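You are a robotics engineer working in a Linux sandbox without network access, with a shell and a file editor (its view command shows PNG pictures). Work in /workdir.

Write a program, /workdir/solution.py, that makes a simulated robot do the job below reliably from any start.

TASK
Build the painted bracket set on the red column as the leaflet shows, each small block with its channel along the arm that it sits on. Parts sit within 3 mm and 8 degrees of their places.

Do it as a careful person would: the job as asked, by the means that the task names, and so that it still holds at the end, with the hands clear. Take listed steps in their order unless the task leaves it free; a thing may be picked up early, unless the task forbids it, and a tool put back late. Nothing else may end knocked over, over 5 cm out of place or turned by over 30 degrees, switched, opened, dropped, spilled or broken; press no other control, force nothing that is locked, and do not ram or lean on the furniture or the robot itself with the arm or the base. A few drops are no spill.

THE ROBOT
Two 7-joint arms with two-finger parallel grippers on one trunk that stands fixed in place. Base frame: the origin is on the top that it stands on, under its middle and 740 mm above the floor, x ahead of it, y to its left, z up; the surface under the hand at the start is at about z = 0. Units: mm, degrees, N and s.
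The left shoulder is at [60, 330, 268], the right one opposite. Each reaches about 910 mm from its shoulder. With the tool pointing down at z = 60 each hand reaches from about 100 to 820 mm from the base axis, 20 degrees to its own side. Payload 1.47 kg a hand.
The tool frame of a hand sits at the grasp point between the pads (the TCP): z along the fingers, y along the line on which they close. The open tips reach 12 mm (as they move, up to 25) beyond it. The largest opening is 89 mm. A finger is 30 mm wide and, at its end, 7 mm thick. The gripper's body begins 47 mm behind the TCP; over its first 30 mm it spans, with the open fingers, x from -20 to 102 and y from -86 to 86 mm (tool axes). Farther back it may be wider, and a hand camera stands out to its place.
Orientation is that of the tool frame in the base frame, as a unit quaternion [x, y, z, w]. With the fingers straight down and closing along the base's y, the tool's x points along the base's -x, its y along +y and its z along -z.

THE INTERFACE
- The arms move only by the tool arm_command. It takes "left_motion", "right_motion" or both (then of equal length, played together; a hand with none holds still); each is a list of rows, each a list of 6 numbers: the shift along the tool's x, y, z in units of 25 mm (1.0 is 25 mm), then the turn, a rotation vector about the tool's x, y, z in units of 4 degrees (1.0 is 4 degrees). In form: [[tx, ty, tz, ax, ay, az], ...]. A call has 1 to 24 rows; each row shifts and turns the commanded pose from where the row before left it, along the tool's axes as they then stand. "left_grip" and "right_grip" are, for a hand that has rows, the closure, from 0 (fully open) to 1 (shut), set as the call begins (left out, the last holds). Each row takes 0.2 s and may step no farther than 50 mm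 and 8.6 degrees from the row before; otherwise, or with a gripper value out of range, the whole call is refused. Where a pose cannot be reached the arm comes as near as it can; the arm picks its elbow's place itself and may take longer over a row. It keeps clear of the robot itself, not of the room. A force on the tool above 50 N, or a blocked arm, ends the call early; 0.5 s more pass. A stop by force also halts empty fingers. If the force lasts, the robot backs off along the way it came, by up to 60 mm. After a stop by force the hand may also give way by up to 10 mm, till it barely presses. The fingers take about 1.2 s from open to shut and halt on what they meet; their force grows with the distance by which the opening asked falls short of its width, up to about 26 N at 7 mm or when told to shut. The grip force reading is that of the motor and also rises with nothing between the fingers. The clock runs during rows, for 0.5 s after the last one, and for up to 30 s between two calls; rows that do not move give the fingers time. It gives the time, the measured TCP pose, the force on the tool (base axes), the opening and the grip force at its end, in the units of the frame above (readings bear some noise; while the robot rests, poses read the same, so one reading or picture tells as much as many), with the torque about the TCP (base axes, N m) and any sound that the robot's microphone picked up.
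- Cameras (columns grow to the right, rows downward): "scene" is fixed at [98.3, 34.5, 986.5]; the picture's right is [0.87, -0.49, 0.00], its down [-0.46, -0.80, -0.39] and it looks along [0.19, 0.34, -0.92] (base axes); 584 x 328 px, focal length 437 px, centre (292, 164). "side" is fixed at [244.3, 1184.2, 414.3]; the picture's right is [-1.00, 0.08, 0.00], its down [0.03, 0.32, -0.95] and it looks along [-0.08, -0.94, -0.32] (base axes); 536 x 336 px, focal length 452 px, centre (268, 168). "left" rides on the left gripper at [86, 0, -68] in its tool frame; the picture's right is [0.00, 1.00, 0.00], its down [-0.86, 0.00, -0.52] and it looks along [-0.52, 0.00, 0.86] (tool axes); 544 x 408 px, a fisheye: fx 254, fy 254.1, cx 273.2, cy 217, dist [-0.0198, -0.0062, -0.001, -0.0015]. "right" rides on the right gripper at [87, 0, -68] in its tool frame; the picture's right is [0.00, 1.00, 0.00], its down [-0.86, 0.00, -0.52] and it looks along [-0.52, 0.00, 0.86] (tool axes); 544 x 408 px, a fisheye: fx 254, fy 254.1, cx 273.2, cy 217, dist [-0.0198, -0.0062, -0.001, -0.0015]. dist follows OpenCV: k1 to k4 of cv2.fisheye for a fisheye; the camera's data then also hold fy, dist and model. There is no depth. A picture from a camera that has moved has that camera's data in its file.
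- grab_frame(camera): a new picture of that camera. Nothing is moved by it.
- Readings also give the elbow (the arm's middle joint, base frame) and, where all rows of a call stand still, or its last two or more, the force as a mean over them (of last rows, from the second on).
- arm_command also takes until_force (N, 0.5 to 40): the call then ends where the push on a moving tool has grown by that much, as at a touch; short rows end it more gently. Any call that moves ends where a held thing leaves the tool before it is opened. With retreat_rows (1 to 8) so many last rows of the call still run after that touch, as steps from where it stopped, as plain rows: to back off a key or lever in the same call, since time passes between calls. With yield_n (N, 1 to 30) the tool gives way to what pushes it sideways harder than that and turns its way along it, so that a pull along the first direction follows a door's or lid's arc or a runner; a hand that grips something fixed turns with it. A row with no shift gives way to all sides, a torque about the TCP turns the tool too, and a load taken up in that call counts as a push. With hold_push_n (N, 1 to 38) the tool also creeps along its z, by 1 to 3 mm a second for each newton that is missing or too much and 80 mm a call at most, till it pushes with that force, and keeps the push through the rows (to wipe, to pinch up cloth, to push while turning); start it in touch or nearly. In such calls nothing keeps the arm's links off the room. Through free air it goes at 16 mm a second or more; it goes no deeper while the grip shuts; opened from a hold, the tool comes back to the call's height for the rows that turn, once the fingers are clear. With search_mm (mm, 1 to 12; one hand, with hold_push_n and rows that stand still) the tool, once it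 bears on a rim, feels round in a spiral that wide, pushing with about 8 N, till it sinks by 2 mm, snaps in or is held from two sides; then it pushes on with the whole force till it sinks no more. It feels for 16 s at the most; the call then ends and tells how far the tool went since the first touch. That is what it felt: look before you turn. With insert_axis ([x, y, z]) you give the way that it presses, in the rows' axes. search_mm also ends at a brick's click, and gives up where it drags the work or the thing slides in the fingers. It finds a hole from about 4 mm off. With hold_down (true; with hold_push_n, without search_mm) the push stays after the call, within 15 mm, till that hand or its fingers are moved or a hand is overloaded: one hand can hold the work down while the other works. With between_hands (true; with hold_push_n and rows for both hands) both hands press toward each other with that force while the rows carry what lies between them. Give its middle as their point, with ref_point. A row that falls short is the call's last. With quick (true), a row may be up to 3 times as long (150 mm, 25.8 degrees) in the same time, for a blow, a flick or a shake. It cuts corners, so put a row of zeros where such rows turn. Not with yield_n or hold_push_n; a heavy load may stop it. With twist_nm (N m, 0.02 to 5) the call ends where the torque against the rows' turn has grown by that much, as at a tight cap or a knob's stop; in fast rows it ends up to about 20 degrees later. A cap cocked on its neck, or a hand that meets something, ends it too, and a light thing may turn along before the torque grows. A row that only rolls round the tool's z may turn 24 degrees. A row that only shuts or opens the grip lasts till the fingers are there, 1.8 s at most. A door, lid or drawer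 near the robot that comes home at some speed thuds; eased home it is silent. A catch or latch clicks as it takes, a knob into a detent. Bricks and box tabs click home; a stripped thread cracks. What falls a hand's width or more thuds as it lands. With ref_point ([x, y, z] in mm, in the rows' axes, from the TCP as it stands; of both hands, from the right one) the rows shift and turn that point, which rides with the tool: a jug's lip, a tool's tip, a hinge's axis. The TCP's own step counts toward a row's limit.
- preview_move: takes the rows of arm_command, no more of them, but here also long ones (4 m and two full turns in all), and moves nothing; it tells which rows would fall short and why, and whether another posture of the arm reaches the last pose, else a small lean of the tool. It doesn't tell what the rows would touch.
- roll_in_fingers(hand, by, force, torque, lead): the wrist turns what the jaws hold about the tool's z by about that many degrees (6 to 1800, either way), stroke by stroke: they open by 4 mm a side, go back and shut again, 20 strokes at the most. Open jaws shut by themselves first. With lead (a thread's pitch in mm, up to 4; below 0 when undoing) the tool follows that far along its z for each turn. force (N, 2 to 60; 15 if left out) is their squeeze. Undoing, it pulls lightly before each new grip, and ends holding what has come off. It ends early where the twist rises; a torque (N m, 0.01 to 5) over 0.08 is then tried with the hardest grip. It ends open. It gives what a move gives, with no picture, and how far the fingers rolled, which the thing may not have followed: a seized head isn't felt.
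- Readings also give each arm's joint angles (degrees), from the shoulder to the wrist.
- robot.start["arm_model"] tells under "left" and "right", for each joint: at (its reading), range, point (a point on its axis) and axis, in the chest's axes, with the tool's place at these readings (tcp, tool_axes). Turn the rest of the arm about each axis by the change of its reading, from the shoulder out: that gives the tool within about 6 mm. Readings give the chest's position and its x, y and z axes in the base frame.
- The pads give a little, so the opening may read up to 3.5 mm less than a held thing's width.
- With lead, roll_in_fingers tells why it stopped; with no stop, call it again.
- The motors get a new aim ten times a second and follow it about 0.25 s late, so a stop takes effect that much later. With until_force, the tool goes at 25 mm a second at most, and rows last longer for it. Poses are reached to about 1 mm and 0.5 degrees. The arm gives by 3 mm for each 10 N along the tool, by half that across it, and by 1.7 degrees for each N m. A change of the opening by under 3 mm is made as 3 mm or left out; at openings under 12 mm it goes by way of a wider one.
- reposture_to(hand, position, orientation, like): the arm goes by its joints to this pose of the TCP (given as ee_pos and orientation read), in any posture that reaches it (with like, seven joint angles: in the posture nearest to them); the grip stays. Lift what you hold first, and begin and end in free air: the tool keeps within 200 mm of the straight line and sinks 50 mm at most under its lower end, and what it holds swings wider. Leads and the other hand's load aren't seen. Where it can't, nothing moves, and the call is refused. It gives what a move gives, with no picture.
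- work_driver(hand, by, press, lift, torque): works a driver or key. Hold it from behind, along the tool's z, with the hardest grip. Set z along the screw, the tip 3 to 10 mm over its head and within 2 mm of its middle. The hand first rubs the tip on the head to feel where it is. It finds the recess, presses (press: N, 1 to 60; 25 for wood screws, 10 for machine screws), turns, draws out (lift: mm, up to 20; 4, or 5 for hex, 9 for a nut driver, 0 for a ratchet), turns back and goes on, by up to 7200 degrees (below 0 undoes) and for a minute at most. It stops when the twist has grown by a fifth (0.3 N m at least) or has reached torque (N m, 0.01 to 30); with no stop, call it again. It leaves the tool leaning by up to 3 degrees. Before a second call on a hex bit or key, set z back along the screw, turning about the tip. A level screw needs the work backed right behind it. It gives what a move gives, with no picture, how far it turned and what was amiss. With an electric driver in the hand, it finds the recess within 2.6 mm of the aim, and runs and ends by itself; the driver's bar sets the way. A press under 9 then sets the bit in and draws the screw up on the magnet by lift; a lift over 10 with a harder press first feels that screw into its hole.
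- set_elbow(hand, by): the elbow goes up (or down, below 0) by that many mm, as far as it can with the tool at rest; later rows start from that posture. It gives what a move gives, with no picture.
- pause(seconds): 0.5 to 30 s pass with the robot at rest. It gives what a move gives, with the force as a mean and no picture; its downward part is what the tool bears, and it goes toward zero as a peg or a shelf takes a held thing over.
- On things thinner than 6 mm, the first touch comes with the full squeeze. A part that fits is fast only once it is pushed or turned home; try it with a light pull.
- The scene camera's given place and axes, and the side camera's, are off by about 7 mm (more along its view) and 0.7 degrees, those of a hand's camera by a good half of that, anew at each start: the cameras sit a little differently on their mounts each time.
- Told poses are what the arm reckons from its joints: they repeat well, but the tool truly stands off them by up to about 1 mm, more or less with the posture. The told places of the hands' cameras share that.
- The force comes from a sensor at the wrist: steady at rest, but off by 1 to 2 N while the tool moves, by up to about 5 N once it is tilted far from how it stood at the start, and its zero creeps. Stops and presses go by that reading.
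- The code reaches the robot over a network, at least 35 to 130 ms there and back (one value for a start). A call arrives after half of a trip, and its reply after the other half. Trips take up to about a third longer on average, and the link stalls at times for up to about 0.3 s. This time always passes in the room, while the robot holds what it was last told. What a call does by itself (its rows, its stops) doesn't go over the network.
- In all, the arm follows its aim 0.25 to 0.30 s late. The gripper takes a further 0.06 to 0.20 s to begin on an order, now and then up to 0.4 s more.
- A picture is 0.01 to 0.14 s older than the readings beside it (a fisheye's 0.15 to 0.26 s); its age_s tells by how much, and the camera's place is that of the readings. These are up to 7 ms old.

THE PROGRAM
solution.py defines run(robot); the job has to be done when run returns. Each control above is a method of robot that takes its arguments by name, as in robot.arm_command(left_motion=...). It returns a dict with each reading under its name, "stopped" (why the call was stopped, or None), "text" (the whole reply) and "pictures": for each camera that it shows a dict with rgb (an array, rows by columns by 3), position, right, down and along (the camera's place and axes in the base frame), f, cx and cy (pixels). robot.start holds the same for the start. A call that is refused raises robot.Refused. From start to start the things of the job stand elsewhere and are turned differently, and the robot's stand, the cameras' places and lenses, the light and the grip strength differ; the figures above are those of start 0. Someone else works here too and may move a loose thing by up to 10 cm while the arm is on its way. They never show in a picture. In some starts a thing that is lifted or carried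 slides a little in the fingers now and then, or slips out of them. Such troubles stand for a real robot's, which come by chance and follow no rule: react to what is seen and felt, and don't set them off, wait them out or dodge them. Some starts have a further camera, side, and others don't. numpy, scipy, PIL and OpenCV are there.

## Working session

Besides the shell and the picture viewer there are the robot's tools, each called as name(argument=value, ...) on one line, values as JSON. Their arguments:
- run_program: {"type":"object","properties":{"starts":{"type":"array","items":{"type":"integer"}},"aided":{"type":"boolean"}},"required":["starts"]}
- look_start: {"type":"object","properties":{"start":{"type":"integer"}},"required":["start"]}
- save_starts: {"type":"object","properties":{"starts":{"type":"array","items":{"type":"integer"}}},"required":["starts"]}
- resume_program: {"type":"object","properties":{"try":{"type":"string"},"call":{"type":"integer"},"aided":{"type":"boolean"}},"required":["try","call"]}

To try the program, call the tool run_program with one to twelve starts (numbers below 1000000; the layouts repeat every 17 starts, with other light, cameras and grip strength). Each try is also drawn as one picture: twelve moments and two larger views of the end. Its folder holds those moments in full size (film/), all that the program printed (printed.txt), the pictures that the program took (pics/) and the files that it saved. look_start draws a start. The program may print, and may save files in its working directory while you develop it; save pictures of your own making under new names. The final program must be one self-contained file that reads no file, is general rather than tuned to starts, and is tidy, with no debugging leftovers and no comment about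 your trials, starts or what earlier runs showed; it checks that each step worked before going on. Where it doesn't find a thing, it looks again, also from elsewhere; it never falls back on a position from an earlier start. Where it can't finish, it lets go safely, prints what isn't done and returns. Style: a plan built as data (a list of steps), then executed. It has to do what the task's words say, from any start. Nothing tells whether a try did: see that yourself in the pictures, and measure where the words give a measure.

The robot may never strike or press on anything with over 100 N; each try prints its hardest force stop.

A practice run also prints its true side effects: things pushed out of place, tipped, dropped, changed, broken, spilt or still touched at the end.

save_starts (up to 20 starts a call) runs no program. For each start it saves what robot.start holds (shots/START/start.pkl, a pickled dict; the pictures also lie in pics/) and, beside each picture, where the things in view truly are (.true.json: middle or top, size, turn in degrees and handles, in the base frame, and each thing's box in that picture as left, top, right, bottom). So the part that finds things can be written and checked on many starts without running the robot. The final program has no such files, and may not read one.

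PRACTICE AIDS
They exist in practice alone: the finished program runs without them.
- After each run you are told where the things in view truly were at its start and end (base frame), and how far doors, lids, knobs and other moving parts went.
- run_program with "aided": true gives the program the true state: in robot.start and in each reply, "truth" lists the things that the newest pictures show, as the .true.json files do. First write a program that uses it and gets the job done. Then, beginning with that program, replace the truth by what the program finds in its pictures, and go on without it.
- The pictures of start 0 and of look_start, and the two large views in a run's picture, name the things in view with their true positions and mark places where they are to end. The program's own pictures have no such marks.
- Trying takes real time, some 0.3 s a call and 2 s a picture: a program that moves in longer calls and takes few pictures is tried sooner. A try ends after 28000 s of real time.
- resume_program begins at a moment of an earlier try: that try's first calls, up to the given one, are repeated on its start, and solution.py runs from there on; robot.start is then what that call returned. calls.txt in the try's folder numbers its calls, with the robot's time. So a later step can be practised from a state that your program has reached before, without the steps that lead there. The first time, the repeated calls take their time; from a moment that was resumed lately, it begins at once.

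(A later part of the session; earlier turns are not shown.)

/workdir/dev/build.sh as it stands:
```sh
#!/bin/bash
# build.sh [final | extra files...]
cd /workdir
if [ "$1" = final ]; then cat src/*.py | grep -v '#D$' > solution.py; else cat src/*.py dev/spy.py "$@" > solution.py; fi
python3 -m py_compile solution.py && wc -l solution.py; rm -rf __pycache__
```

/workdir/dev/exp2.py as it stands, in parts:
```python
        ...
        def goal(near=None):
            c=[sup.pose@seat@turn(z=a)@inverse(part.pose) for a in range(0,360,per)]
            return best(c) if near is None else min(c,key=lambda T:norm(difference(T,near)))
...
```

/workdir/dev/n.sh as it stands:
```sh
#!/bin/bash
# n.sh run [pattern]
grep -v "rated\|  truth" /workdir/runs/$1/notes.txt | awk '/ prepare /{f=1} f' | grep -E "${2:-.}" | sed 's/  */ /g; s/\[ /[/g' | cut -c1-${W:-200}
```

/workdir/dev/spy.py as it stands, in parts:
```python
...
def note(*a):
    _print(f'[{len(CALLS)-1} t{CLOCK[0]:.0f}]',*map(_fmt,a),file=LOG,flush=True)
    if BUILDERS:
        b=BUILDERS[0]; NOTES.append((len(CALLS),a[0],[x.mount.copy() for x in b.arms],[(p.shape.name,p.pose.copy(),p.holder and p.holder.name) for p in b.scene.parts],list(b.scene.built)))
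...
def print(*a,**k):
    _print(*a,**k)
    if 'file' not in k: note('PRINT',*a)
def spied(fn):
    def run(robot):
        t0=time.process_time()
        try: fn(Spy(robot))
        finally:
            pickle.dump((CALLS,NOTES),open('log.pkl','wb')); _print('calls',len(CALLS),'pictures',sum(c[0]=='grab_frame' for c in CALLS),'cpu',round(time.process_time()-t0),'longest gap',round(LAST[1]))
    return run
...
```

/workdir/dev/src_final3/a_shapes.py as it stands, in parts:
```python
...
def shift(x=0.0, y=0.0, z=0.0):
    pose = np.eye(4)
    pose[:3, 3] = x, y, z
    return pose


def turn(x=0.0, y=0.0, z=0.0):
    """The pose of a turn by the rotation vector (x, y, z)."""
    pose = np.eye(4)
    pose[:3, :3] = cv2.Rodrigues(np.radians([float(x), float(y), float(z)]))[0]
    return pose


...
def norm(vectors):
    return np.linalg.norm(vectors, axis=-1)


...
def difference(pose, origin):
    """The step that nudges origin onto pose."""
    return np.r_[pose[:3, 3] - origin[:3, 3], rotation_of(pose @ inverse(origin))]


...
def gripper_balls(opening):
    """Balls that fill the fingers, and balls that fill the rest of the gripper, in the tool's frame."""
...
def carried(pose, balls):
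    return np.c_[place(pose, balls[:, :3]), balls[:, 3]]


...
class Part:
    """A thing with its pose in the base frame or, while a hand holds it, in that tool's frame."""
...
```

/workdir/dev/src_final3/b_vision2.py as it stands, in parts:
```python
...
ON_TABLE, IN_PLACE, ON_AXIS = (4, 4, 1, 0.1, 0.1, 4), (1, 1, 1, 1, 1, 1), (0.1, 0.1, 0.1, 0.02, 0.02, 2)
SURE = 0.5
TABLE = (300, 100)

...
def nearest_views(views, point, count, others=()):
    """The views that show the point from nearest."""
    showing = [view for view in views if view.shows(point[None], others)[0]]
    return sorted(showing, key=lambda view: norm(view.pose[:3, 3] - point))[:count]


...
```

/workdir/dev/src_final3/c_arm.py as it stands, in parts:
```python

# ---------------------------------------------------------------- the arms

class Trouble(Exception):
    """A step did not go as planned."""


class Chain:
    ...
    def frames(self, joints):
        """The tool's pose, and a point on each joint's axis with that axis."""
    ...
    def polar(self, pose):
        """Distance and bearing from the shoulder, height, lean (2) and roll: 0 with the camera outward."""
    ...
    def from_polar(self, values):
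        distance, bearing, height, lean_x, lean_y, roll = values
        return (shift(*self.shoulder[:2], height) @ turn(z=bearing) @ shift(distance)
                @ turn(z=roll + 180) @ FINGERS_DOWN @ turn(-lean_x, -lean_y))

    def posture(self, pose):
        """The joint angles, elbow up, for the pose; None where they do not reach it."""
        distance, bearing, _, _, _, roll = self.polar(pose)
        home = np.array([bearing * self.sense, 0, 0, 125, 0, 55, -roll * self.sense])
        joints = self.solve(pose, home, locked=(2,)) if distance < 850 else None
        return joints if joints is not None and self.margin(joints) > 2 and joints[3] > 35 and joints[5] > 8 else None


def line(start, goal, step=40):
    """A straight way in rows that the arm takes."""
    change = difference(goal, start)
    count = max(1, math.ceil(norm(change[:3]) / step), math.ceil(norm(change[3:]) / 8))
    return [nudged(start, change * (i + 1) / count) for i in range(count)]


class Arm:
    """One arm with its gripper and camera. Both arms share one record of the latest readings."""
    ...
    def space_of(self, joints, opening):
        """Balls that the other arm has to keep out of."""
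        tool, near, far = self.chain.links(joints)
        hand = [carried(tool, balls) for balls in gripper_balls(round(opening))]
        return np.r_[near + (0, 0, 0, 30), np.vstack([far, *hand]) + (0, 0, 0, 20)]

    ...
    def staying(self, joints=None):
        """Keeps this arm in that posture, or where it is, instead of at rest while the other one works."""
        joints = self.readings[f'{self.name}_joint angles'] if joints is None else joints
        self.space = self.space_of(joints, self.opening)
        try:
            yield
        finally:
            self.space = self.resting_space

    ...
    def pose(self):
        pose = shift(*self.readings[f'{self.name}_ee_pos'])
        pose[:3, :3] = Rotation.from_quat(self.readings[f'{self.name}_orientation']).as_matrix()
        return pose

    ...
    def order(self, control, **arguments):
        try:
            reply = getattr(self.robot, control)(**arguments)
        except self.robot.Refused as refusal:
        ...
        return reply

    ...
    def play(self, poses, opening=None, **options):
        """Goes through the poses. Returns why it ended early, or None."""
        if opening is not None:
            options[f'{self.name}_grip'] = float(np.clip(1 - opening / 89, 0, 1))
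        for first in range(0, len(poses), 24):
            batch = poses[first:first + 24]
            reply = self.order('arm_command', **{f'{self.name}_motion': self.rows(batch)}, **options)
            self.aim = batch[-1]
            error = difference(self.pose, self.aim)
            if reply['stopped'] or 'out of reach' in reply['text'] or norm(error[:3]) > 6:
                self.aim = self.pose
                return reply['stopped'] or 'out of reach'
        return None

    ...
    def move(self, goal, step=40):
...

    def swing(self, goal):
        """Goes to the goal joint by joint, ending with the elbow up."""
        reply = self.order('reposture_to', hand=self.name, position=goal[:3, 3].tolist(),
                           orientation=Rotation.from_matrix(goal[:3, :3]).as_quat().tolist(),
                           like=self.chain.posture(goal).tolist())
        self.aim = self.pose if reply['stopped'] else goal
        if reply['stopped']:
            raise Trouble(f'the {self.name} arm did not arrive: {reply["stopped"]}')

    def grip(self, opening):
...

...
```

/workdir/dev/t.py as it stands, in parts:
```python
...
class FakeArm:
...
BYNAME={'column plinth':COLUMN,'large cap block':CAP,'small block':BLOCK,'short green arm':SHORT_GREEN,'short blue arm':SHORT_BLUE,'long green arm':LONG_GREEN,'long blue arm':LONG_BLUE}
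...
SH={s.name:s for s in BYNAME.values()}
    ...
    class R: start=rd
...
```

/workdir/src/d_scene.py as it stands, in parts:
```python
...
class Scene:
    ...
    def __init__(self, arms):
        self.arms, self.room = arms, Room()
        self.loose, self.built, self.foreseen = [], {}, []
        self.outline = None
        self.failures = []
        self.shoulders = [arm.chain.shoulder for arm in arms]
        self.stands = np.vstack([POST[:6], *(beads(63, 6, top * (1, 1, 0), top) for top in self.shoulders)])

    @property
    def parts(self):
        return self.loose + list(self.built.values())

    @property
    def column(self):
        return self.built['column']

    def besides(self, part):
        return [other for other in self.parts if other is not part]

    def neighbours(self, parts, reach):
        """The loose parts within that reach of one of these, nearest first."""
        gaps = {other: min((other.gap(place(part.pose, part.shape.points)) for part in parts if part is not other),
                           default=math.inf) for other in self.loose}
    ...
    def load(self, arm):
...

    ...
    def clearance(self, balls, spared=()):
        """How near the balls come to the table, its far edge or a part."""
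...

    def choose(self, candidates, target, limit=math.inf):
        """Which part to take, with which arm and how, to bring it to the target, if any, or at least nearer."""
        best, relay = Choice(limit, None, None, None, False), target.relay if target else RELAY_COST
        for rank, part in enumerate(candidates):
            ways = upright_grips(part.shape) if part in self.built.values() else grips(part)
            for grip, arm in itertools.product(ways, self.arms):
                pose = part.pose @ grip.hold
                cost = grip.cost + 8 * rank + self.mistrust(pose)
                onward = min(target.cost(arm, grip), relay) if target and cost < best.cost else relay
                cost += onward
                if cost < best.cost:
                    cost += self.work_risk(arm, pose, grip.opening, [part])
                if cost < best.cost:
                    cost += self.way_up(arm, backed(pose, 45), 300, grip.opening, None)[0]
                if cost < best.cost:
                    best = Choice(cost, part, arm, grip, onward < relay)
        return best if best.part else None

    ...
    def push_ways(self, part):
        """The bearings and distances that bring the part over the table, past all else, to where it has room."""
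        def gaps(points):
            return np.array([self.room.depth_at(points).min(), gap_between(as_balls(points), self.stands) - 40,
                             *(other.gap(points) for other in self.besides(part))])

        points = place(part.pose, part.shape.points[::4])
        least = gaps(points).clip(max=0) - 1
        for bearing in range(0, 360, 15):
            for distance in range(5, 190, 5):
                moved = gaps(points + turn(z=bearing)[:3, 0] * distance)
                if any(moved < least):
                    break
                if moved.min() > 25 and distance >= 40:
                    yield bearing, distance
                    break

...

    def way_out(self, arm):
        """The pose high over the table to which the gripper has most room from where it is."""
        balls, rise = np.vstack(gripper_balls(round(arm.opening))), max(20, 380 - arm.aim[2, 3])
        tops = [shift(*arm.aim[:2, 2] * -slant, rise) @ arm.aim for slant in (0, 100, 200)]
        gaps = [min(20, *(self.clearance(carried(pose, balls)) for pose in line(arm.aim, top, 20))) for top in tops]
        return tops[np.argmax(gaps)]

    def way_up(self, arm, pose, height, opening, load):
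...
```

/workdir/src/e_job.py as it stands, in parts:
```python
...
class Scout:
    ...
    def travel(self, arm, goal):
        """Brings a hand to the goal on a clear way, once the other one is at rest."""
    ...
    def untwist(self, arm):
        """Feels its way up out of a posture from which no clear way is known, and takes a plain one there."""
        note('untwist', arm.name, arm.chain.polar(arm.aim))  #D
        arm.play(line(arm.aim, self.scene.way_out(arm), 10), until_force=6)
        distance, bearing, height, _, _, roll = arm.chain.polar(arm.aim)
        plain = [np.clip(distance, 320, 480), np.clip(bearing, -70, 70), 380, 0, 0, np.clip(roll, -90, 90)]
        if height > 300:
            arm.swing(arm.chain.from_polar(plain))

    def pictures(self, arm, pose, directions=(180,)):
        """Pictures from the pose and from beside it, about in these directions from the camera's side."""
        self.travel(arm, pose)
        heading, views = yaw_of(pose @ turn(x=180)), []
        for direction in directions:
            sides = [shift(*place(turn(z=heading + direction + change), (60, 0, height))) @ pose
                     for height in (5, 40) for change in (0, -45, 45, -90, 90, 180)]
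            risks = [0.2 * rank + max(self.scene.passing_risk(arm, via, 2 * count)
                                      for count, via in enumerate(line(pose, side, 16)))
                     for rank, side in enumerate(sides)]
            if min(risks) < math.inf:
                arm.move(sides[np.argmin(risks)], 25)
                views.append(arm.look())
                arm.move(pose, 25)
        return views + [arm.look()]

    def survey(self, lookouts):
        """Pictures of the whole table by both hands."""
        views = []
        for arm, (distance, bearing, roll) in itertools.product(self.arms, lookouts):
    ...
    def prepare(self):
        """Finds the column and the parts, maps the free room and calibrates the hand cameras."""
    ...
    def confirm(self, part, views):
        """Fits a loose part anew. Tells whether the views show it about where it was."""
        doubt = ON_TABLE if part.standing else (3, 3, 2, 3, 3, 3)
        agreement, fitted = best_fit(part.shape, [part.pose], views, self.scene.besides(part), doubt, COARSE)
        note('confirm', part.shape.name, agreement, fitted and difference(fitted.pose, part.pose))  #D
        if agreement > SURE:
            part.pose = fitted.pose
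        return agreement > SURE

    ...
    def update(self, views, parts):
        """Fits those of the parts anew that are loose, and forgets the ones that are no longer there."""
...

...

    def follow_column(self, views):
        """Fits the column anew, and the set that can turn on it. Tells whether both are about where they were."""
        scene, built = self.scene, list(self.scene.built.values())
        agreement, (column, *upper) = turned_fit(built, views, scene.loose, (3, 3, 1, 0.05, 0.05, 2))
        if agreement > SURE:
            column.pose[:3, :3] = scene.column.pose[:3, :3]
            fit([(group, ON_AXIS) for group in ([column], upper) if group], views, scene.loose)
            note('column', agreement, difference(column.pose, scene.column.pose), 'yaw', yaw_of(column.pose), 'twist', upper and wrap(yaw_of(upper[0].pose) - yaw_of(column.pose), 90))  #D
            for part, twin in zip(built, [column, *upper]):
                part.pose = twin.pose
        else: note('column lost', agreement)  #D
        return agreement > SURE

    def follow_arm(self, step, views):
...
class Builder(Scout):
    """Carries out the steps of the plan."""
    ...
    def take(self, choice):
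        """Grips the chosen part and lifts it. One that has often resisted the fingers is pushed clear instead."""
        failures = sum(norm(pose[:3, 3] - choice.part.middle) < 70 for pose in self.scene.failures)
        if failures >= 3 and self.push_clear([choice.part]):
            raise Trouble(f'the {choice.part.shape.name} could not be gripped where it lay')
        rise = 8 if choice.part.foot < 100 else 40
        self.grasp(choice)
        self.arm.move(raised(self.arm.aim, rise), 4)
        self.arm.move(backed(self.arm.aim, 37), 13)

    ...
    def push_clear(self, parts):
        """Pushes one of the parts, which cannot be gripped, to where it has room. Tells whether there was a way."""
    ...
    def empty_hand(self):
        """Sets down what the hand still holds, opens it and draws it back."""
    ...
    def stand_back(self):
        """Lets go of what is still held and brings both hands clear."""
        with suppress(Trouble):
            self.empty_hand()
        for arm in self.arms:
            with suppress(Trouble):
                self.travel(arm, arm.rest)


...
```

```bash
cd /workdir; W=200 dev/n.sh 039_start130 | grep -v "confirm" | grep -n "" | sed -n '/column lost/,$p' | head -60
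```

```text
97:[732 t984] column lost 0.49
98:[809 t1074] column lost 0.49
99:[809 t1074] PRINT Setback at the long green arm: the column is not in sight
100:[852 t1129] column lost 0.49
101:[929 t1220] column lost 0.49
102:[929 t1220] PRINT Setback at the long green arm: the column is not in sight
103:[972 t1275] column lost 0.49
104:[1049 t1365] column lost 0.49
105:[1049 t1365] PRINT Setback at the long green arm: the column is not in sight
106:[1092 t1420] column lost 0.49
107:[1169 t1510] column lost 0.49
108:[1169 t1510] PRINT Setback at the long green arm: the column is not in sight
109:[1212 t1565] column lost 0.49
110:[1289 t1652] column lost 0.49
111:[1289 t1652] PRINT Setback at the long green arm: the column is not in sight
112:[1332 t1706] column lost 0.48
113:[1409 t1797] column lost 0.48
114:[1409 t1797] PRINT Setback at the long green arm: the column is not in sight
115:[1452 t1851] column 0.50 [-0.23 0.1 0.42 -0. 0. 0.29] yaw 86.50 twist -2.44
116:[1452 t1851] after lower block 4 0.91 0.91 1.00 [-0.14 -0.06 -0.16 -0.17 -0.04 0.05] to column [-0.12 1.47 -0.15 0.32 -0.04 -1.97]
117:[1452 t1851] after lower block 3 0.67 0.67 1.00 [-0.05 -0.34 0.38 0. -0.58 -2.83] to column [-0.33 -1.91 0.38 0.11 0.49 -4.85]
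118:[1452 t1851] after lower block 2 0.30 0.30 0.85590565 [-0.06 0.45 1.05 -0.86 -0.13 -0.33] to column [0.63 1.55 1.05 -0.1 1.01 -2.57]
119:[1452 t1851] after lower block 1 0.20 0.20 0.9846577 [0.35 0.4 0.32 -0.93 -0.2 0.04] to column [0.58 -2.88 0.31 -0.18 1.07 -2.19]
120:[1452 t1851] notice lower block 1 4 0.22 True
121:[1452 t1851] notice lower block 2 4 0.34 True
122:[1470 t1884] lump green [267.45 384.68 199.96] 228.00 0.82 [long green arm [269.4 392.33 199.48] 74.70 184.22 False]
123:[1470 t1884] true near long green arm [270.00 392.00 199.00] 71.00 75
124:[1470 t1884] THOUGHT 28 s
125:[1488 t1933] lump gold [276.87 341.59 187.06] 221.00 0.74 [small block [272.31 346.08 185.78] 37.04 170.61 False]
126:[1488 t1933] true near small block [271.00 346.00 186.00] -98.00 31
127:[1488 t1933] THOUGHT 23 s
128:[1506 t1976] lump gold [299.17 46.06 93.29] 138.00 0.03 [small block [300.06 37.74 91.32] 84.65 75.05 False]
129:[1506 t1976] true near small block [410.00 71.00 11.00] 97.00 0
130:[1524 t2017] lump gold [239.78 -191.45 9.56] 54.00 0.10 [small block [237.38 -185.49 18.01] 113.70 -1.56 False]
131:[1524 t2017] true near small block [410.00 71.00 11.00] 97.00 0
132:[1524 t2017] THOUGHT 25 s
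133:[1708 t2288] lump gold [243.03 -133.11 14.37] 96.00 0.31 [small block [243.95 -131.9 19.24] 132.83 0.46 False]
134:[1708 t2288] true near small block [410.00 71.00 11.00] 97.00 0
135:[1708 t2288] THOUGHT 27 s
136:[1731 t2344] lump gold [344.44 -152.02 13.71] 48.00 0.38 [small block [344.33 -155.69 14.18] 70.05 -1.54 False]
137:[1731 t2344] true near small block [410.00 71.00 11.00] 97.00 0
138:[1731 t2344] UNKNOWN small block [287.00 444.00 183.00] 79.00 0 [172.00 193.00]
139:[1731 t2344] ===== rescue long green arm left 15.70 [269.67 392.3 199.74] 74.45 90.00 [253.51 27.07 220.96 -15.55 1.34 -136.63]
140:[1731 t2344] THOUGHT 27 s
141:[1749 t2394] gripped 25.90 [0.16 0.58 0.87 0.02 -0.01 0.09]
142:[1751 t2398] meeting 1.10 [307.95 -13.78 345.91] [421.58 -46.46 362.07 -45. 0. -103.54] [339.89 53.16 362.17 -45. -0. -23.16]
143:[1769 t2420] gripped 18.10 [-0.28 0.02 -0.04 -0.08 0.06 0.02]
144:[1776 t2431] clearing long green arm 25 1.50 1.50 0.00 [160.07 -54.88]
145:[1827 t2502] column 0.78 [0.01 -0.18 -0.25 -0. -0. 0.28] yaw 86.79 twist -3.72
146:[1827 t2502] after lower block 4 0.92 0.92 1.00 [-0.22 -0.02 0.16 -0.12 -0.08 0.03] to column [0.06 2.66 0.17 0.28 -0. -3.27]
147:[1827 t2502] after lower block 3 0.85 0.85 1.00 [-0.14 -0.36 0.08 -0.14 -0.15 -3.89] to column [-0.26 -2.9 0.08 0.29 0.08 -7.19]
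148:[1827 t2502] notice lower block 1 3 0.88 True
149:[1827 t2502] notice lower block 2 2 0.58 True
150:[1827 t2502] ===== rescue small block left 6.10 [270.61 345.18 185.69] 28.43 0.00 [209.52 4.01 209.04 -1.63 1.62 -13.38]
151:[1841 t2520] gripped 30.00 [0.56 0.12 0.44 -0.21 0.22 0.01]
152:[1843 t2524] clearing small block 25 1.50 1.50 0.00 [260.07 220.12]
153:[1888 t2582] column 0.89 [0.04 0.06 0.09 -0. -0. -0.08] yaw 86.71 twist -3.55
154:[1888 t2582] after lower block 4 0.93 0.93 1.00 [-0.22 -0.03 0.4 -0.04 -0.3 -0.12] to column [0.07 2.6 0.41 0.17 0.2 -3.25]
155:[1888 t2582] after lower block 3 0.91 0.91 1.00 [-0.21 -0.13 0.36 -0.01 0.16 -4.14] to column [-0.11 -2.89 0.35 0.18 -0.24 -7.27]
156:[1888 t2582] after lower block 1 0.87 0.87 1.00 [-0.76 0.08 -0.02 0.28 -0.46 -3.9 ] to column [0.23 -2.65 -0.02 -0.34 -0.16 -7.25]
```

```bash
cd /workdir; cp -r src dev/src_ctx10_start; python - <<'E'
import re
def sub(path, a, b):
    s=open(path).read(); assert s.count(a)==1,(path,a,s.count(a)); open(path,'w').write(s.replace(a,b))
sub('src/c_arm.py','''    def swing(self, goal):
        """Goes to the goal joint by joint, ending with the elbow up."""
        reply = self.order('reposture_to', hand=self.name, position=goal[:3, 3].tolist(),
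                           orientation=Rotation.from_matrix(goal[:3, :3]).as_quat().tolist(),
                           like=self.chain.posture(goal).tolist())
        self.aim = self.pose if reply['stopped'] else goal
''','''    def swing(self, goal, joints=None, halvings=2):
        """Goes to the goal joint by joint, ending with the elbow up. A way that is refused is gone in halves."""
        joints = self.chain.posture(goal) if joints is None else joints
        try:
            reply = self.order('reposture_to', hand=self.name, position=goal[:3, 3].tolist(),
                               orientation=Rotation.from_matrix(goal[:3, :3]).as_quat().tolist(), like=joints.tolist())
        except Trouble:
            if not halvings:
                raise
            halfway = (joints + self.joints) / 2
            self.swing(self.chain.frames(halfway)[0], halfway, halvings - 1)
            self.swing(goal, joints, halvings - 1)
            return
        self.aim = self.pose if reply['stopped'] else goal
''')
sub('src/c_arm.py','''        joints = self.readings[f'{self.name}_joint angles'] if joints is None else joints
        self.space = self.space_of(joints, self.opening)
''','''        self.space = self.space_of(self.joints if joints is None else joints, self.opening)
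''')
sub('src/c_arm.py','''    @property
    def opening(self):
''','''    @property
    def joints(self):
        return self.readings[f'{self.name}_joint angles']

    @property
    def opening(self):
''')
sub('src/d_scene.py','''    def way_out(self, arm):
        """The pose high over the table to which the gripper has most room from where it is."""
        balls, rise = np.vstack(gripper_balls(round(arm.opening))), max(20, 380 - arm.aim[2, 3])
        tops = [shift(*arm.aim[:2, 2] * -slant, rise) @ arm.aim for slant in (0, 100, 200)]
        gaps = [min(20, *(self.clearance(carried(pose, balls)) for pose in line(arm.aim, top, 20))) for top in tops]
        return tops[np.argmax(gaps)]
''','''    def ways_out(self, arm):
        """Poses high over the table, those first to which the gripper has most room from where it is."""
        balls, rise = np.vstack(gripper_balls(round(arm.opening))), max(20, 380 - arm.aim[2, 3])
        offsets = [*(arm.aim[:2, 2] * -slant for slant in (0, 100, 200)), (150, 0), (0, 150 * arm.side)]

        def room(top):
            return min(20, *(self.clearance(carried(pose, balls)) for pose in line(arm.aim, top, 20)))

        return sorted((shift(*offset, rise) @ arm.aim for offset in offsets), key=room, reverse=True)
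''')
sub('src/e_job.py','''        arm.play(line(arm.aim, self.scene.way_out(arm), 10), until_force=6)
''','''        for top in self.scene.ways_out(arm):
            if arm.play(line(arm.aim, top, 10), until_force=6) != OUT_OF_REACH:
                break
''')
sub('src/c_arm.py','''            if reply['stopped'] or 'out of reach' in reply['text'] or norm(error[:3]) > 6:
                self.aim = self.pose
                return reply['stopped'] or 'out of reach'
''','''            if reply['stopped'] or OUT_OF_REACH in reply['text'] or norm(error[:3]) > 6:
                self.aim = self.pose
                return reply['stopped'] or OUT_OF_REACH
''')
sub('src/c_arm.py','''# ---------------------------------------------------------------- the arms

''','''# ---------------------------------------------------------------- the arms

OUT_OF_REACH = 'out of reach'


''')
sub('src/d_scene.py','''        """The bearings and distances that bring the part over the table, past all else, to where it has room."""
''','''        """The bearings and distances that bring the part past all else to where it has room and nothing has failed."""
''')
sub('src/d_scene.py','''                moved = gaps(points + turn(z=bearing)[:3, 0] * distance)
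                if any(moved < least):
                    break
                if moved.min() > 25 and distance >= 40:
''','''                offset = turn(z=bearing)[:3, 0] * distance
                moved = gaps(points + offset)
                if any(moved < least):
                    break
                if moved.min() > 25 and distance >= 40 and not self.failures_near(part.middle + offset):
''')
sub('src/d_scene.py','''    def choose(self, candidates''','''    def failures_near(self, point):
        return sum(norm(failed[:3, 3] - point) < 70 for failed in self.failures)

    def choose(self, candidates''')
sub('src/e_job.py','''        failures = sum(norm(pose[:3, 3] - choice.part.middle) < 70 for pose in self.scene.failures)
        if failures >= 3 and self.push_clear([choice.part]):
''','''        if self.scene.failures_near(choice.part.middle) >= 3 and self.push_clear([choice.part]):
''')
sub('src/e_job.py','''    def follow_column(self, views):
''','''    def follow_column(self, views, needed=SURE):
''')
sub('src/e_job.py','''        if agreement > SURE:
            column.pose[:3, :3] = scene.column.pose[:3, :3]
''','''        if agreement > needed:
            column.pose[:3, :3] = scene.column.pose[:3, :3]
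''')
sub('src/e_job.py','''        else: note('column lost', agreement)  #D
        return agreement > SURE
''','''        else: note('column lost', agreement)  #D
        return agreement > needed
''')
sub('src/e_job.py','''                return views
        raise Trouble('the column is not in sight')
''','''                return views
        if not self.follow_column(nearest_views(views, scene.column.middle, 3), PARTLY_HIDDEN):
            raise Trouble('the column is not in sight')
        return views
''')
sub('src/b_vision2.py','SURE = 0.5\n','SURE, PARTLY_HIDDEN = 0.5, 0.35\n')
sub('src/e_job.py','''        """Lets go of what is still held and brings both hands clear."""
        with suppress(Trouble):
            self.empty_hand()
        for arm in self.arms:
            with suppress(Trouble):
                self.travel(arm, arm.rest)
''','''        """Lets go of what is still held and brings both hands clear; tries again from there if need be."""
        for _ in range(3):
            with suppress(Trouble):
                self.empty_hand()
            for arm in self.arms:
                with suppress(Trouble):
                    self.travel(arm, arm.rest)
            if not self.scene.load(self.arm):
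                return
''')
E
dev/build.sh; awk 'length>120 && !/#D$/' src/*.py; grep -n "out of reach" -r runs/039_start135/calls.txt | head -3; sed -n '1258,1263p' runs/039_start135/calls.txt | cut -c1-400; sed -n '826,830p' runs/039_start127/calls.txt | cut -c1-300
```

```text
2178 solution.py
1258 2205.2 s arm_command
1259 2206.9 s arm_command
1260 2209.5 s arm_command
1261 2210.6 s arm_command
1262 2211.7 s arm_command
1263 2213.2 s arm_command
826 1328.4 s arm_command
827 1329.3 s arm_command
828 1330.3 s arm_command
829 1331.8 s arm_command
830 1332.8 s arm_command
```

```bash
cd /workdir; cat > dev/exp12.py <<'E'

# the refused swing, and the way out from beside the other arm's shoulder
def _run(robot):
    B=Builder(robot); B.prepare(); L,R=B.arms
    for a in B.arms: B.travel(a,a.rest)
    R.grip(26)
    j=np.array([32.8,-37.3,0.4,145.1,52.6,51.0,-152.4]); R.swing(R.chain.frames(j)[0],j); note('at',R.joints)
    g=shift(295.32,-24.25,352.96); g[:3,:3]=Rotation.from_quat([0.92,0.29,0.21,0.15]).as_matrix()
    R.swing(g); note('swung',R.joints,difference(R.pose,g))
    R.grip(0)
    try:
        B.travel(R,R.chain.from_polar([631.81,75.78,90,0,-35,29.22]))
        R.move(R.chain.from_polar([685.86,78.27,69.48,0,-35,26.73]),10); note('there',R.chain.polar(R.aim))
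        B.travel(R,R.rest); note('rest',R.chain.polar(R.aim))
    except Trouble as t: note('trouble',t)
    B.stand_back()
run=spied(_run)
E
dev/build.sh dev/exp12.py
```

```text
2195 solution.py
```

run_program(starts=[135], aided=true)

```text
start 135: the program ran to its end; ended at 226 s after 139 calls; force stops 0; side effects: none; picture: runs/040_start135/film.png
truly, at the start (base frame, mm): column plinth middle [328.0, 350.0, 69.0], turned -90.0 degrees; large cap block middle [399.0, 45.0, 18.0], turned 2.0 degrees; short green arm middle [289.0, 588.0, 17.0], turned -92.0 degrees; short blue arm middle [442.0, 466.0, 17.0], turned 90.0 degrees; small block middle [321.0, 467.0, 11.0], turned -105.0 degrees; small block middle [183.0, 265.0, 11.0], turned 90.0 degrees; small block middle [190.0, 392.0, 11.0], turned -101.0 degrees; small block middle [451.0, -41.0, 11.0], turned -75.0 degrees; long green arm middle [161.0, 524.0, 23.0], turned -32.0 degrees; long blue arm middle [383.0, 536.0, 23.0], turned -86.0 degrees; small block middle [316.0, 184.0, 11.0], turned -19.0 degrees; small block middle [435.0, 297.0, 11.0], turned -81.0 degrees; small block middle [349.0, 247.0, 11.0], turned 171.0 degrees; small block middle [232.0, 48.0, 11.0], turned -6.0 degrees; marble slab middle [338.0, -135.0, 89.0], turned -90.0 degrees; carved bracket middle [244.0, -75.0, 46.0], turned -180.0 degrees
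truly, at the end (base frame, mm): column plinth middle [328.0, 350.0, 69.0], turned -90.0 degrees; large cap block middle [399.0, 45.0, 18.0], turned 2.0 degrees; short green arm middle [289.0, 588.0, 17.0], turned -92.0 degrees; short blue arm middle [442.0, 466.0, 17.0], turned 90.0 degrees; small block middle [321.0, 467.0, 11.0], turned -105.0 degrees; small block middle [183.0, 265.0, 11.0], turned 90.0 degrees; small block middle [190.0, 392.0, 11.0], turned -101.0 degrees; small block middle [451.0, -41.0, 11.0], turned -75.0 degrees; long green arm middle [161.0, 524.0, 23.0], turned -32.0 degrees; long blue arm middle [383.0, 536.0, 23.0], turned -86.0 degrees; small block middle [316.0, 184.0, 11.0], turned -19.0 degrees; small block middle [435.0, 297.0, 11.0], turned -81.0 degrees; small block middle [349.0, 247.0, 11.0], turned 171.0 degrees; small block middle [232.0, 48.0, 11.0], turned -6.0 degrees; grooved post middle [225.0, -583.0, 9.0], turned 87.0 degrees; grooved post middle [286.0, -583.0, 9.0], turned 93.0 degrees
calls 140 pictures 17 cpu 36 longest gap 24
```

```bash
cd /workdir; W=260 dev/n.sh 040_start135 | tail -14
```

```text
[123 t184] prepare [[-1.85 -0.5 2.5 0.05 0.3 0.13] [2.12 -0.36 8.45 -0.45 0.47 0.04]] 13 17
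[130 t208] at [32.80 -37.30 0.40 145.10 52.80 51.10 -152.50]
[131 t213] swung [66.50 -22.10 2.70 123.20 -29.30 79.10 39.70] [0.38 0.35 -0.06 -0.2 0.35 -0.04]
[132 t214] trouble the right arm has no clear way
```

```bash
cd /workdir; cat > dev/mkresume.py <<'E'
import sys; exec(open('/workdir/dev/t.py').read())
run,call=sys.argv[1],int(sys.argv[2]); C,N=pickle.load(open(f'/workdir/runs/{run}/log.pkl','rb')); rd={}
for n,k,r in C[:call+1]: rd.update(r)
rd={k:v for k,v in rd.items() if k not in('pictures','truth','text')}
n=[x for x in N if x[0]-1>=call][0]
import base64
blob=base64.b64encode(pickle.dumps((rd,[m.tolist() for m in n[2]],[(a,b.tolist(),h) for a,b,h in n[3]],n[4]))).decode()
print(f'''
import base64
def restored(robot):
    rd,mounts,P,names=pickle.loads(base64.b64decode({blob!r}))
    robot.start={{**rd,**robot.start}}; B=Builder(robot); S=B.scene; AR={{a.name:a for a in B.arms}}; SH={{s.name:s for s in BYNAME.values()}}
    P=[Part(SH[a],np.array(b),AR[h] if h else None) for a,b,h in P]; k=len(names); S.loose=P[:-k]; S.built=dict(zip(names,P[-k:]))
    for a,m in zip(B.arms,mounts): a.mount=np.array(m)
    S.room.depth=S.room.depth+100
    return B,S
''')
E
OMP_NUM_THREADS=1 python dev/mkresume.py 039_start127 827 > /tmp/r127.py; cat >> /tmp/r127.py <<'E'
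def _run(robot):
    B,S=restored(robot); L,R=B.arms
    g=shift(295.32,-24.25,352.96); g[:3,:3]=Rotation.from_quat([0.92,0.29,0.21,0.15]).as_matrix()
    try: R.swing(g); print('swung',R.joints,difference(R.pose,g))
    except Trouble as t: print('trouble',t)
run=spied(_run)
E
OMP_NUM_THREADS=1 python dev/mkresume.py 039_start135 1259 > /tmp/r135.py; cat >> /tmp/r135.py <<'E'
def _run(robot):
    B,S=restored(robot); L,R=B.arms
    try: B.travel(R,R.rest); print('rest',R.chain.polar(R.aim))
    except Trouble as t: print('trouble',t)
run=spied(_run)
E
dev/build.sh /tmp/r127.py; sed -n '1,3p;827,830p' runs/039_start127/calls.txt
```

```text
2194 solution.py
1 0.8 s arm_command
2 1.8 s arm_command
3 4.3 s reposture_to
827 1329.3 s arm_command
828 1330.3 s arm_command
829 1331.8 s arm_command
830 1332.8 s arm_command
```

resume_program(try="039_start127", call=827, aided=true)

```text
start 127: the program ran to its end; ended at 1334 s after 1 calls; force stops 0; side effects: none; picture: runs/041_start127/film.png
truly, at the start (base frame, mm): column plinth middle [382.0, 7.0, 69.0], turned -82.0 degrees; large cap block middle [502.0, -322.0, 18.0], turned 150.0 degrees; short green arm middle [186.0, 221.0, 17.0], turned 122.0 degrees; short blue arm middle [428.0, 171.0, 17.0], turned 6.0 degrees; small block middle [322.0, -260.0, 11.0], turned 174.0 degrees; small block middle [215.0, -15.0, 11.0], turned -68.0 degrees; small block middle [268.0, -74.0, 11.0], turned 99.0 degrees; small block middle [410.0, -248.0, 11.0], turned -155.0 degrees; long green arm middle [255.0, 283.0, 23.0], turned -89.0 degrees; long blue arm middle [325.0, 256.0, 23.0], turned 95.0 degrees; small block middle [141.0, -56.0, 11.0], turned 77.0 degrees; small block middle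 [375.0, -182.0, 11.0], turned 13.0 degrees; small block middle [291.0, -177.0, 11.0], turned -33.0 degrees; small block middle [294.0, -354.0, 11.0], turned 168.0 degrees; leaflet middle [602.0, 0.0, 133.0], turned -90.0 degrees; marble slab middle [338.0, -485.0, 89.0], turned -90.0 degrees
truly, at the end (base frame, mm): column plinth middle [382.0, 7.0, 69.0], turned -82.0 degrees; large cap block middle [382.0, 8.0, 143.0], turned -171.0 degrees; short green arm middle [242.0, 60.0, 9.0], turned -7.0 degrees; short blue arm middle [428.0, 171.0, 17.0], turned 6.0 degrees; small block middle [322.0, -260.0, 11.0], turned 174.0 degrees; small block middle [261.0, 9.0, 11.0], turned -59.0 degrees; small block middle [286.0, -79.0, 11.0], turned 68.0 degrees; small block middle [410.0, -248.0, 11.0], turned -155.0 degrees; long green arm middle [255.0, 283.0, 23.0], turned -89.0 degrees; long blue arm middle [325.0, 256.0, 23.0], turned 95.0 degrees; small block middle [19.0, -115.0, 11.0], turned 147.0 degrees; small block middle [375.0, -182.0, 11.0], turned 13.0 degrees; small block middle [291.0, -177.0, 11.0], turned -33.0 degrees; small block middle [294.0, -354.0, 11.0], turned 168.0 degrees; leaflet middle [602.0, 0.0, 133.0], turned -90.0 degrees
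swung [66.8, -22.5, 2.5, 123.7, -29.7, 78.6, 40.0] [-0.22  0.45 -0.66  0.06 -0.17  0.11]
calls 2 pictures 0 cpu 0 longest gap 0
```

```bash
cd /workdir; cat runs/041_start127/notes.txt | cut -c1-250; cat > /tmp/fake.py <<'E'

_order=Arm.order; FAKE=[3]
def order2(self,control,**k):
    if control=='reposture_to' and FAKE[0] in (3,2):
        FAKE[0]-=1; print('fake refusal'); raise Trouble('fake refusal')
    return _order(self,control,**k)
Arm.order=order2
E
dev/build.sh /tmp/r135.py /tmp/fake.py
```

```text
[1 t1334] PRINT swung [66.80 -22.50 2.50 123.70 -29.70 78.60 40.00] [-0.22  0.45 -0.66  0.06 -0.17  0.11]
2200 solution.py
```

resume_program(try="039_start135", call=1259, aided=true)

```text
start 135: the program ran to its end; ended at 2229 s after 12 calls; force stops 0; side effects: none; picture: runs/042_start135/film.png
truly, at the start (base frame, mm): column plinth middle [328.0, 350.0, 69.0], turned -90.0 degrees; large cap block middle [399.0, 45.0, 18.0], turned 2.0 degrees; short green arm middle [289.0, 588.0, 17.0], turned -92.0 degrees; short blue arm middle [442.0, 466.0, 17.0], turned 90.0 degrees; small block middle [321.0, 467.0, 11.0], turned -105.0 degrees; small block middle [183.0, 265.0, 11.0], turned 90.0 degrees; small block middle [190.0, 392.0, 11.0], turned -101.0 degrees; small block middle [451.0, -41.0, 11.0], turned -75.0 degrees; long green arm middle [161.0, 524.0, 23.0], turned -32.0 degrees; long blue arm middle [383.0, 536.0, 23.0], turned -86.0 degrees; small block middle [316.0, 184.0, 11.0], turned -19.0 degrees; small block middle [435.0, 297.0, 11.0], turned -81.0 degrees; small block middle [349.0, 247.0, 11.0], turned 171.0 degrees; small block middle [232.0, 48.0, 11.0], turned -6.0 degrees; marble slab middle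 [338.0, -135.0, 89.0], turned -90.0 degrees; carved bracket middle [244.0, -75.0, 46.0], turned -180.0 degrees
truly, at the end (base frame, mm): column plinth middle [328.0, 350.0, 69.0], turned -90.0 degrees; large cap block middle [328.0, 350.0, 143.0], turned 90.0 degrees; short green arm middle [328.0, 350.0, 163.0], turned 90.0 degrees; short blue arm middle [328.0, 350.0, 163.0], turned -180.0 degrees; small block middle [235.0, 545.0, 11.0], turned -180.0 degrees; small block middle [278.0, 350.0, 183.0], turned -179.0 degrees; small block middle [328.0, 301.0, 183.0], turned 90.0 degrees; small block middle [451.0, -41.0, 11.0], turned -75.0 degrees; long green arm middle [163.0, 527.0, 23.0], turned -20.0 degrees; long blue arm middle [383.0, 536.0, 23.0], turned -86.0 degrees; small block middle [175.0, 392.0, 15.0], turned 104.0 degrees; small block middle [377.0, 351.0, 183.0], turned -180.0 degrees; small block middle [327.0, 400.0, 183.0], turned -90.0 degrees; small block middle [232.0, 48.0, 11.0], turned -6.0 degrees; grooved post middle [225.0, -583.0, 9.0], turned 87.0 degrees; grooved post middle [286.0, -583.0, 9.0], turned 93.0 degrees
fake refusal
fake refusal
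rest [330. -85. 350.   0.  -0.  -0.]
calls 13 pictures 0 cpu 0 longest gap 1
```

```bash
cd /workdir; cut -c1-250 runs/042_start135/notes.txt; cat runs/042_start135/calls.txt | tail -13
```

```text
[0 t0] untwist right [687.29  78.26  70.3    0.19 -34.91  26.73]
[1 t2209]   text arm_command [right hand out of reach, approached as far as the arm can: row 4 (row 4: the arm would meet the other arm; short by 4.0 mm and 0.0 degrees)]
[2 t2210]   text arm_command [right hand out of reach, approached as far as the arm can: row 1 (row 1: the arm would meet the other arm; short by 10.0 mm and 0.0 degrees)]
[3 t2211]   text arm_command [right hand out of reach, approached as far as the arm can: row 1 (row 1: the arm would meet the other arm; short by 10.0 mm and 0.0 degrees)]
[4 t2212]   text arm_command [right hand out of reach, approached as far as the arm can: row 1 (row 1: the arm would meet the other arm; short by 10.0 mm and 0.0 degrees)]
[6 t2220] PRINT fake refusal
[6 t2220] PRINT fake refusal
[12 t2229] PRINT rest [330. -85. 350.   0.  -0.  -0.]
1259 2206.9 s arm_command
1260 2209.2 s arm_command
1261 2210.1 s arm_command
1262 2211.1 s arm_command
1263 2212.0 s arm_command
1264 2217.7 s arm_command
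1265 2220.3 s arm_command
1266 2221.5 s reposture_to
1267 2222.8 s reposture_to
1268 2224.3 s reposture_to
1269 2226.3 s reposture_to
1270 2228.1 s reposture_to
1271 2229.0 s arm_command
```

```bash
cd /workdir; dev/build.sh final; awk 'length>120' solution.py; grep -n "#D\|note(\|note_\|probe(\|open(\|pickle\|truth" solution.py; python - <<'E'
import ast,re,collections
src=open('/workdir/solution.py').read(); t=ast.parse(src)
words=collections.Counter(re.findall(r'[A-Za-z_]\w*',src))
names=set()
for n in ast.walk(t):
    if isinstance(n,(ast.FunctionDef,ast.ClassDef)): names.add(n.name)
    if isinstance(n,ast.Name) and isinstance(n.ctx,ast.Store): names.add(n.id)
    if isinstance(n,ast.alias): names.add((n.asname or n.name).split('.')[0])
print('once:',[n for n in names if words[n]==1])
import builtins
loaded={n.id for n in ast.walk(t) if isinstance(n,ast.Name) and isinstance(n.ctx,ast.Load)}
args={a.arg for n in ast.walk(t) if isinstance(n,ast.arguments) for a in n.args+n.kwonlyargs+([n.vararg] if n.vararg else [])+([n.kwarg] if n.kwarg else [])}
exc={n.name for n in ast.walk(t) if isinstance(n,ast.ExceptHandler)}
print('undefined:',loaded-names-args-exc-set(dir(builtins)))
attrs={n.attr for n in ast.walk(t) if isinstance(n,ast.Attribute)}
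print('way_out' in attrs)
E
cp solution.py dev/final_043.py; rm -rf dev/src_final4; cp -r src dev/src_final4; head -30 solution.py; diff dev/final_033.py solution.py | head -220
```

```text
2088 solution.py
once: ['run']
undefined: set()
False
"""Builds the painted bracket set on the red column, part by part as the leaflet shows.

Parts are found by colour, located by fitting their edges in the hand cameras' pictures, and
set in place by feel. Lengths are in mm, angles in degrees, forces in N; poses are 4x4 matrices.
"""
import itertools
import math
from collections import Counter, namedtuple
from contextlib import contextmanager, suppress
from functools import cached_property, lru_cache

import cv2
import numpy as np
from scipy import ndimage
from scipy.spatial import ConvexHull
from scipy.spatial.distance import cdist
from scipy.spatial.transform import Rotation


# ---------------------------------------------------------------- poses

def shift(x=0.0, y=0.0, z=0.0):
    pose = np.eye(4)
    pose[:3, 3] = x, y, z
    return pose


def turn(x=0.0, y=0.0, z=0.0):
    """The pose of a turn by the rotation vector (x, y, z)."""
    pose = np.eye(4)
505c505
< SURE = 0.5
---
> SURE, PARTLY_HIDDEN = 0.5, 0.35
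844a845,847
> OUT_OF_REACH = 'out of reach'
> 
> 
959,960c962
<         joints = self.readings[f'{self.name}_joint angles'] if joints is None else joints
<         self.space = self.space_of(joints, self.opening)
---
>         self.space = self.space_of(self.joints if joints is None else joints, self.opening)
972a975,978
>     def joints(self):
>         return self.readings[f'{self.name}_joint angles']
> 
>     @property
1002c1008
<             if reply['stopped'] or 'out of reach' in reply['text'] or norm(error[:3]) > 6:
---
>             if reply['stopped'] or OUT_OF_REACH in reply['text'] or norm(error[:3]) > 6:
1004c1010
<                 return reply['stopped'] or 'out of reach'
---
>                 return reply['stopped'] or OUT_OF_REACH
1015,1019c1021,1033
<     def swing(self, goal):
<         """Goes to the goal joint by joint, ending with the elbow up."""
<         reply = self.order('reposture_to', hand=self.name, position=goal[:3, 3].tolist(),
<                            orientation=Rotation.from_matrix(goal[:3, :3]).as_quat().tolist(),
<                            like=self.chain.posture(goal).tolist())
---
>     def swing(self, goal, joints=None, halvings=2):
>         """Goes to the goal joint by joint, ending with the elbow up. A way that is refused is gone in halves."""
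>         joints = self.chain.posture(goal) if joints is None else joints
>         try:
>             reply = self.order('reposture_to', hand=self.name, position=goal[:3, 3].tolist(),
>                                orientation=Rotation.from_matrix(goal[:3, :3]).as_quat().tolist(), like=joints.tolist())
>         except Trouble:
>             if not halvings:
>                 raise
>             halfway = (joints + self.joints) / 2
>             self.swing(self.chain.frames(halfway)[0], halfway, halvings - 1)
>             self.swing(goal, joints, halvings - 1)
>             return
1128a1143,1161
> class Target:
>     """A part's place, and what it costs to bring the part there: at best, and with a stop on the table."""
> 
>     def __init__(self, scene, shape, pose):
>         self.scene, self.poses, self.risks = scene, alike(shape, pose), {}
>         least = math.inf
>         for grip, arm in itertools.product(upright_grips(shape), scene.arms):
>             if 2 * grip.cost < least:
>                 least = min(least, grip.cost + self.cost(arm, grip))
>         self.least = least if least < math.inf else 0
>         self.relay = max(RELAY_COST, self.least + 2)
> 
>     def cost(self, arm, grip):
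>         key = arm, grip.hold.tobytes()
>         if key not in self.risks:
>             self.risks[key] = self.scene.best_hold(arm, self.poses, grip)[0]
>         return grip.cost + self.risks[key]
> 
> 
1165c1198
<         """Counts all as built that comes before the last part of that shape. Gives that part's place."""
---
>         """Counts all as built that comes before the last part of that shape. Gives that part's target."""
1170c1203
<             yield self.column.pose @ PLAN[last].place
---
>             yield Target(self, shape, self.column.pose @ PLAN[last].place)
1224c1257
<     def best_hold(self, arm, poses, grip, spared=()):
---
>     def best_hold(self, arm, poses, grip):
1226,1227c1259,1260
<         return min(((self.work_risk(arm, pose @ grip.hold, grip.width + OPEN_TO_LEAVE, spared), pose)
<                     for pose in poses), key=lambda entry: entry[0])
---
>         return min(((self.work_risk(arm, pose @ grip.hold, grip.width + OPEN_TO_LEAVE), pose) for pose in poses),
>                    key=lambda entry: entry[0])
1233,1235c1266,1271
<     def choose(self, candidates, goal, limit=math.inf):
<         """Which part to take, with which arm and how, to bring it to the goal, if any, or at least nearer."""
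<         best = Choice(limit, None, None, None, False)
---
>     def failures_near(self, point):
>         return sum(norm(failed[:3, 3] - point) < 70 for failed in self.failures)
> 
>     def choose(self, candidates, target, limit=math.inf):
>         """Which part to take, with which arm and how, to bring it to the target, if any, or at least nearer."""
>         best, relay = Choice(limit, None, None, None, False), target.relay if target else RELAY_COST
1240a1277,1278
>                 onward = min(target.cost(arm, grip), relay) if target and cost < best.cost else relay
>                 cost += onward
1244,1251c1282,1284
<                     onward = RELAY_COST
<                     if goal is not None:
<                         onward = grip.cost + self.best_hold(arm, alike(part.shape, goal), grip, [part])[0]
<                     cost += min(onward, RELAY_COST)
<                     if cost < best.cost:
<                         cost += self.way_up(arm, backed(pose, 45), 300, grip.opening, None)[0]
<                     if cost < best.cost:
<                         best = Choice(cost, part, arm, grip, onward < RELAY_COST)
---
>                     cost += self.way_up(arm, backed(pose, 45), 300, grip.opening, None)[0]
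>                 if cost < best.cost:
>                     best = Choice(cost, part, arm, grip, onward < relay)
1287,1289c1320,1322
<     def clearing(self, arm, grip, goal):
<         """A free place on the table to set the held part down, from which it can be taken to the goal."""
<         shape = self.load(arm).shape
---
>     def free_spots(self, arm, grip, margin):
>         """Where the held part has room, as upright poses: all the nearest places, and a sample of the others."""
>         points = place(grip.rest, self.load(arm).shape.points[::8])
1292,1300c1325,1338
<         grid = grid[np.argsort(norm(grid - arm.pose[:3, 3]))]
<         for limit, margin in ((1.5, 25), (RELAY_COST, 25), (RELAY_COST, 12), (math.inf, 12), (math.inf, 4)):
<             for middle, yaw in itertools.product(grid, range(0, 360, 45 if margin > 20 else 30)):
<                 upright = shift(*middle) @ turn(z=yaw)
<                 rest = upright @ grip.rest
<                 if (self.is_clear(place(rest, shape.points[::8]), margin)
<                         and self.best_hold(arm, [raised(rest, 5)], grip)[0] < limit
<                         and (limit == math.inf or self.choose([Part(shape, upright)], goal, limit))):
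<                     return rest
---
>         spots = (shift(*middle) @ turn(z=yaw) for middle in grid[np.argsort(norm(grid - arm.pose[:3, 3]))]
>                  for yaw in range(0, 360, 45 if margin > 20 else 30))
>         free = (spot for spot in spots if self.is_clear(place(spot, points), margin))
>         return (spot for count, spot in enumerate(free) if count < 150 or count % 7 == 0)
> 
>     def clearing(self, arm, grip, target):
>         """A free place on the table to set the held part down, from which it can be taken to the target."""
>         shape = self.load(arm).shape
>         for margin, risk, limit in ((25, 1.5, target.least + 1.5), (25, 6, target.relay), (12, 6, target.relay),
>                                     (12, math.inf, None), (4, math.inf, None)):
>             for spot in self.free_spots(arm, grip, margin):
>                 if (self.best_hold(arm, [raised(spot @ grip.rest, 5)], grip)[0] < risk
>                         and (limit is None or self.choose([Part(shape, spot)], target, limit))):
>                     return spot @ grip.rest
1304c1342
<         """The bearings and distances that bring the part over the table, past all else, to where it has room."""
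---
>         """The bearings and distances that bring the part past all else to where it has room and nothing has failed."""
1313c1351,1352
<                 moved = gaps(points + turn(z=bearing)[:3, 0] * distance)
---
>                 offset = turn(z=bearing)[:3, 0] * distance
>                 moved = gaps(points + offset)
1316c1355
<                 if moved.min() > 25 and distance >= 40:
---
>                 if moved.min() > 25 and distance >= 40 and not self.failures_near(part.middle + offset):
1342,1343c1381,1382
<     def way_out(self, arm):
<         """The pose high over the table to which the gripper has most room from where it is."""
---
>     def ways_out(self, arm):
>         """Poses high over the table, those first to which the gripper has most room from where it is."""
1345,1347c1384,1389
<         tops = [shift(*arm.aim[:2, 2] * -slant, rise) @ arm.aim for slant in (0, 100, 200)]
<         gaps = [min(20, *(self.clearance(carried(pose, balls)) for pose in line(arm.aim, top, 20))) for top in tops]
<         return tops[np.argmax(gaps)]
---
>         offsets = [*(arm.aim[:2, 2] * -slant for slant in (0, 100, 200)), (150, 0), (0, 150 * arm.side)]
> 
>         def room(top):
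>             return min(20, *(self.clearance(carried(pose, balls)) for pose in line(arm.aim, top, 20)))
> 
>         return sorted((shift(*offset, rise) @ arm.aim for offset in offsets), key=room, reverse=True)
1448c1490,1492
<         arm.play(line(arm.aim, self.scene.way_out(arm), 10), until_force=6)
---
>         for top in self.scene.ways_out(arm):
>             if arm.play(line(arm.aim, top, 10), until_force=6) != OUT_OF_REACH:
>                 break
1601c1645
<     def follow_column(self, views):
---
>     def follow_column(self, views, needed=SURE):
1605c1649
<         if agreement > SURE:
---
>         if agreement > needed:
1610c1654
<         return agreement > SURE
---
>         return agreement > needed
1639c1683,1685
<         raise Trouble('the column is not in sight')
---
>         if not self.follow_column(nearest_views(views, scene.column.middle, 3), PARTLY_HIDDEN):
>             raise Trouble('the column is not in sight')
>         return views
1740,1741c1786
<         failures = sum(norm(pose[:3, 3] - choice.part.middle) < 70 for pose in self.scene.failures)
<         if failures >= 3 and self.push_clear([choice.part]):
---
>         if self.scene.failures_near(choice.part.middle) >= 3 and self.push_clear([choice.part]):
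1860,1861c1905,1906
<         with self.scene.foreseeing(self.scene.load(self.arm).shape) as goal:
<             rest = self.scene.clearing(self.arm, self.grip, goal)
---
>         with self.scene.foreseeing(self.scene.load(self.arm).shape) as target:
>             rest = self.scene.clearing(self.arm, self.grip, target)
1903,1905c1948,1950
<             with scene.foreseeing(part.shape) as goal:
<                 later = scene.choose([part], goal)
<             choice = scene.choose([part], goal, later.cost - 5.5 if later else math.inf)
---
>             with scene.foreseeing(part.shape) as target:
>                 later = scene.choose([part], target)
>             choice = scene.choose([part], target, later.cost - 5.5 if later else math.inf)
1926c1971
<         scene, goal = self.scene, self.goal_of(step)
---
```

```bash
cd /workdir; cmp solution.py dev/final_043.py && echo same
```

```text
same
```

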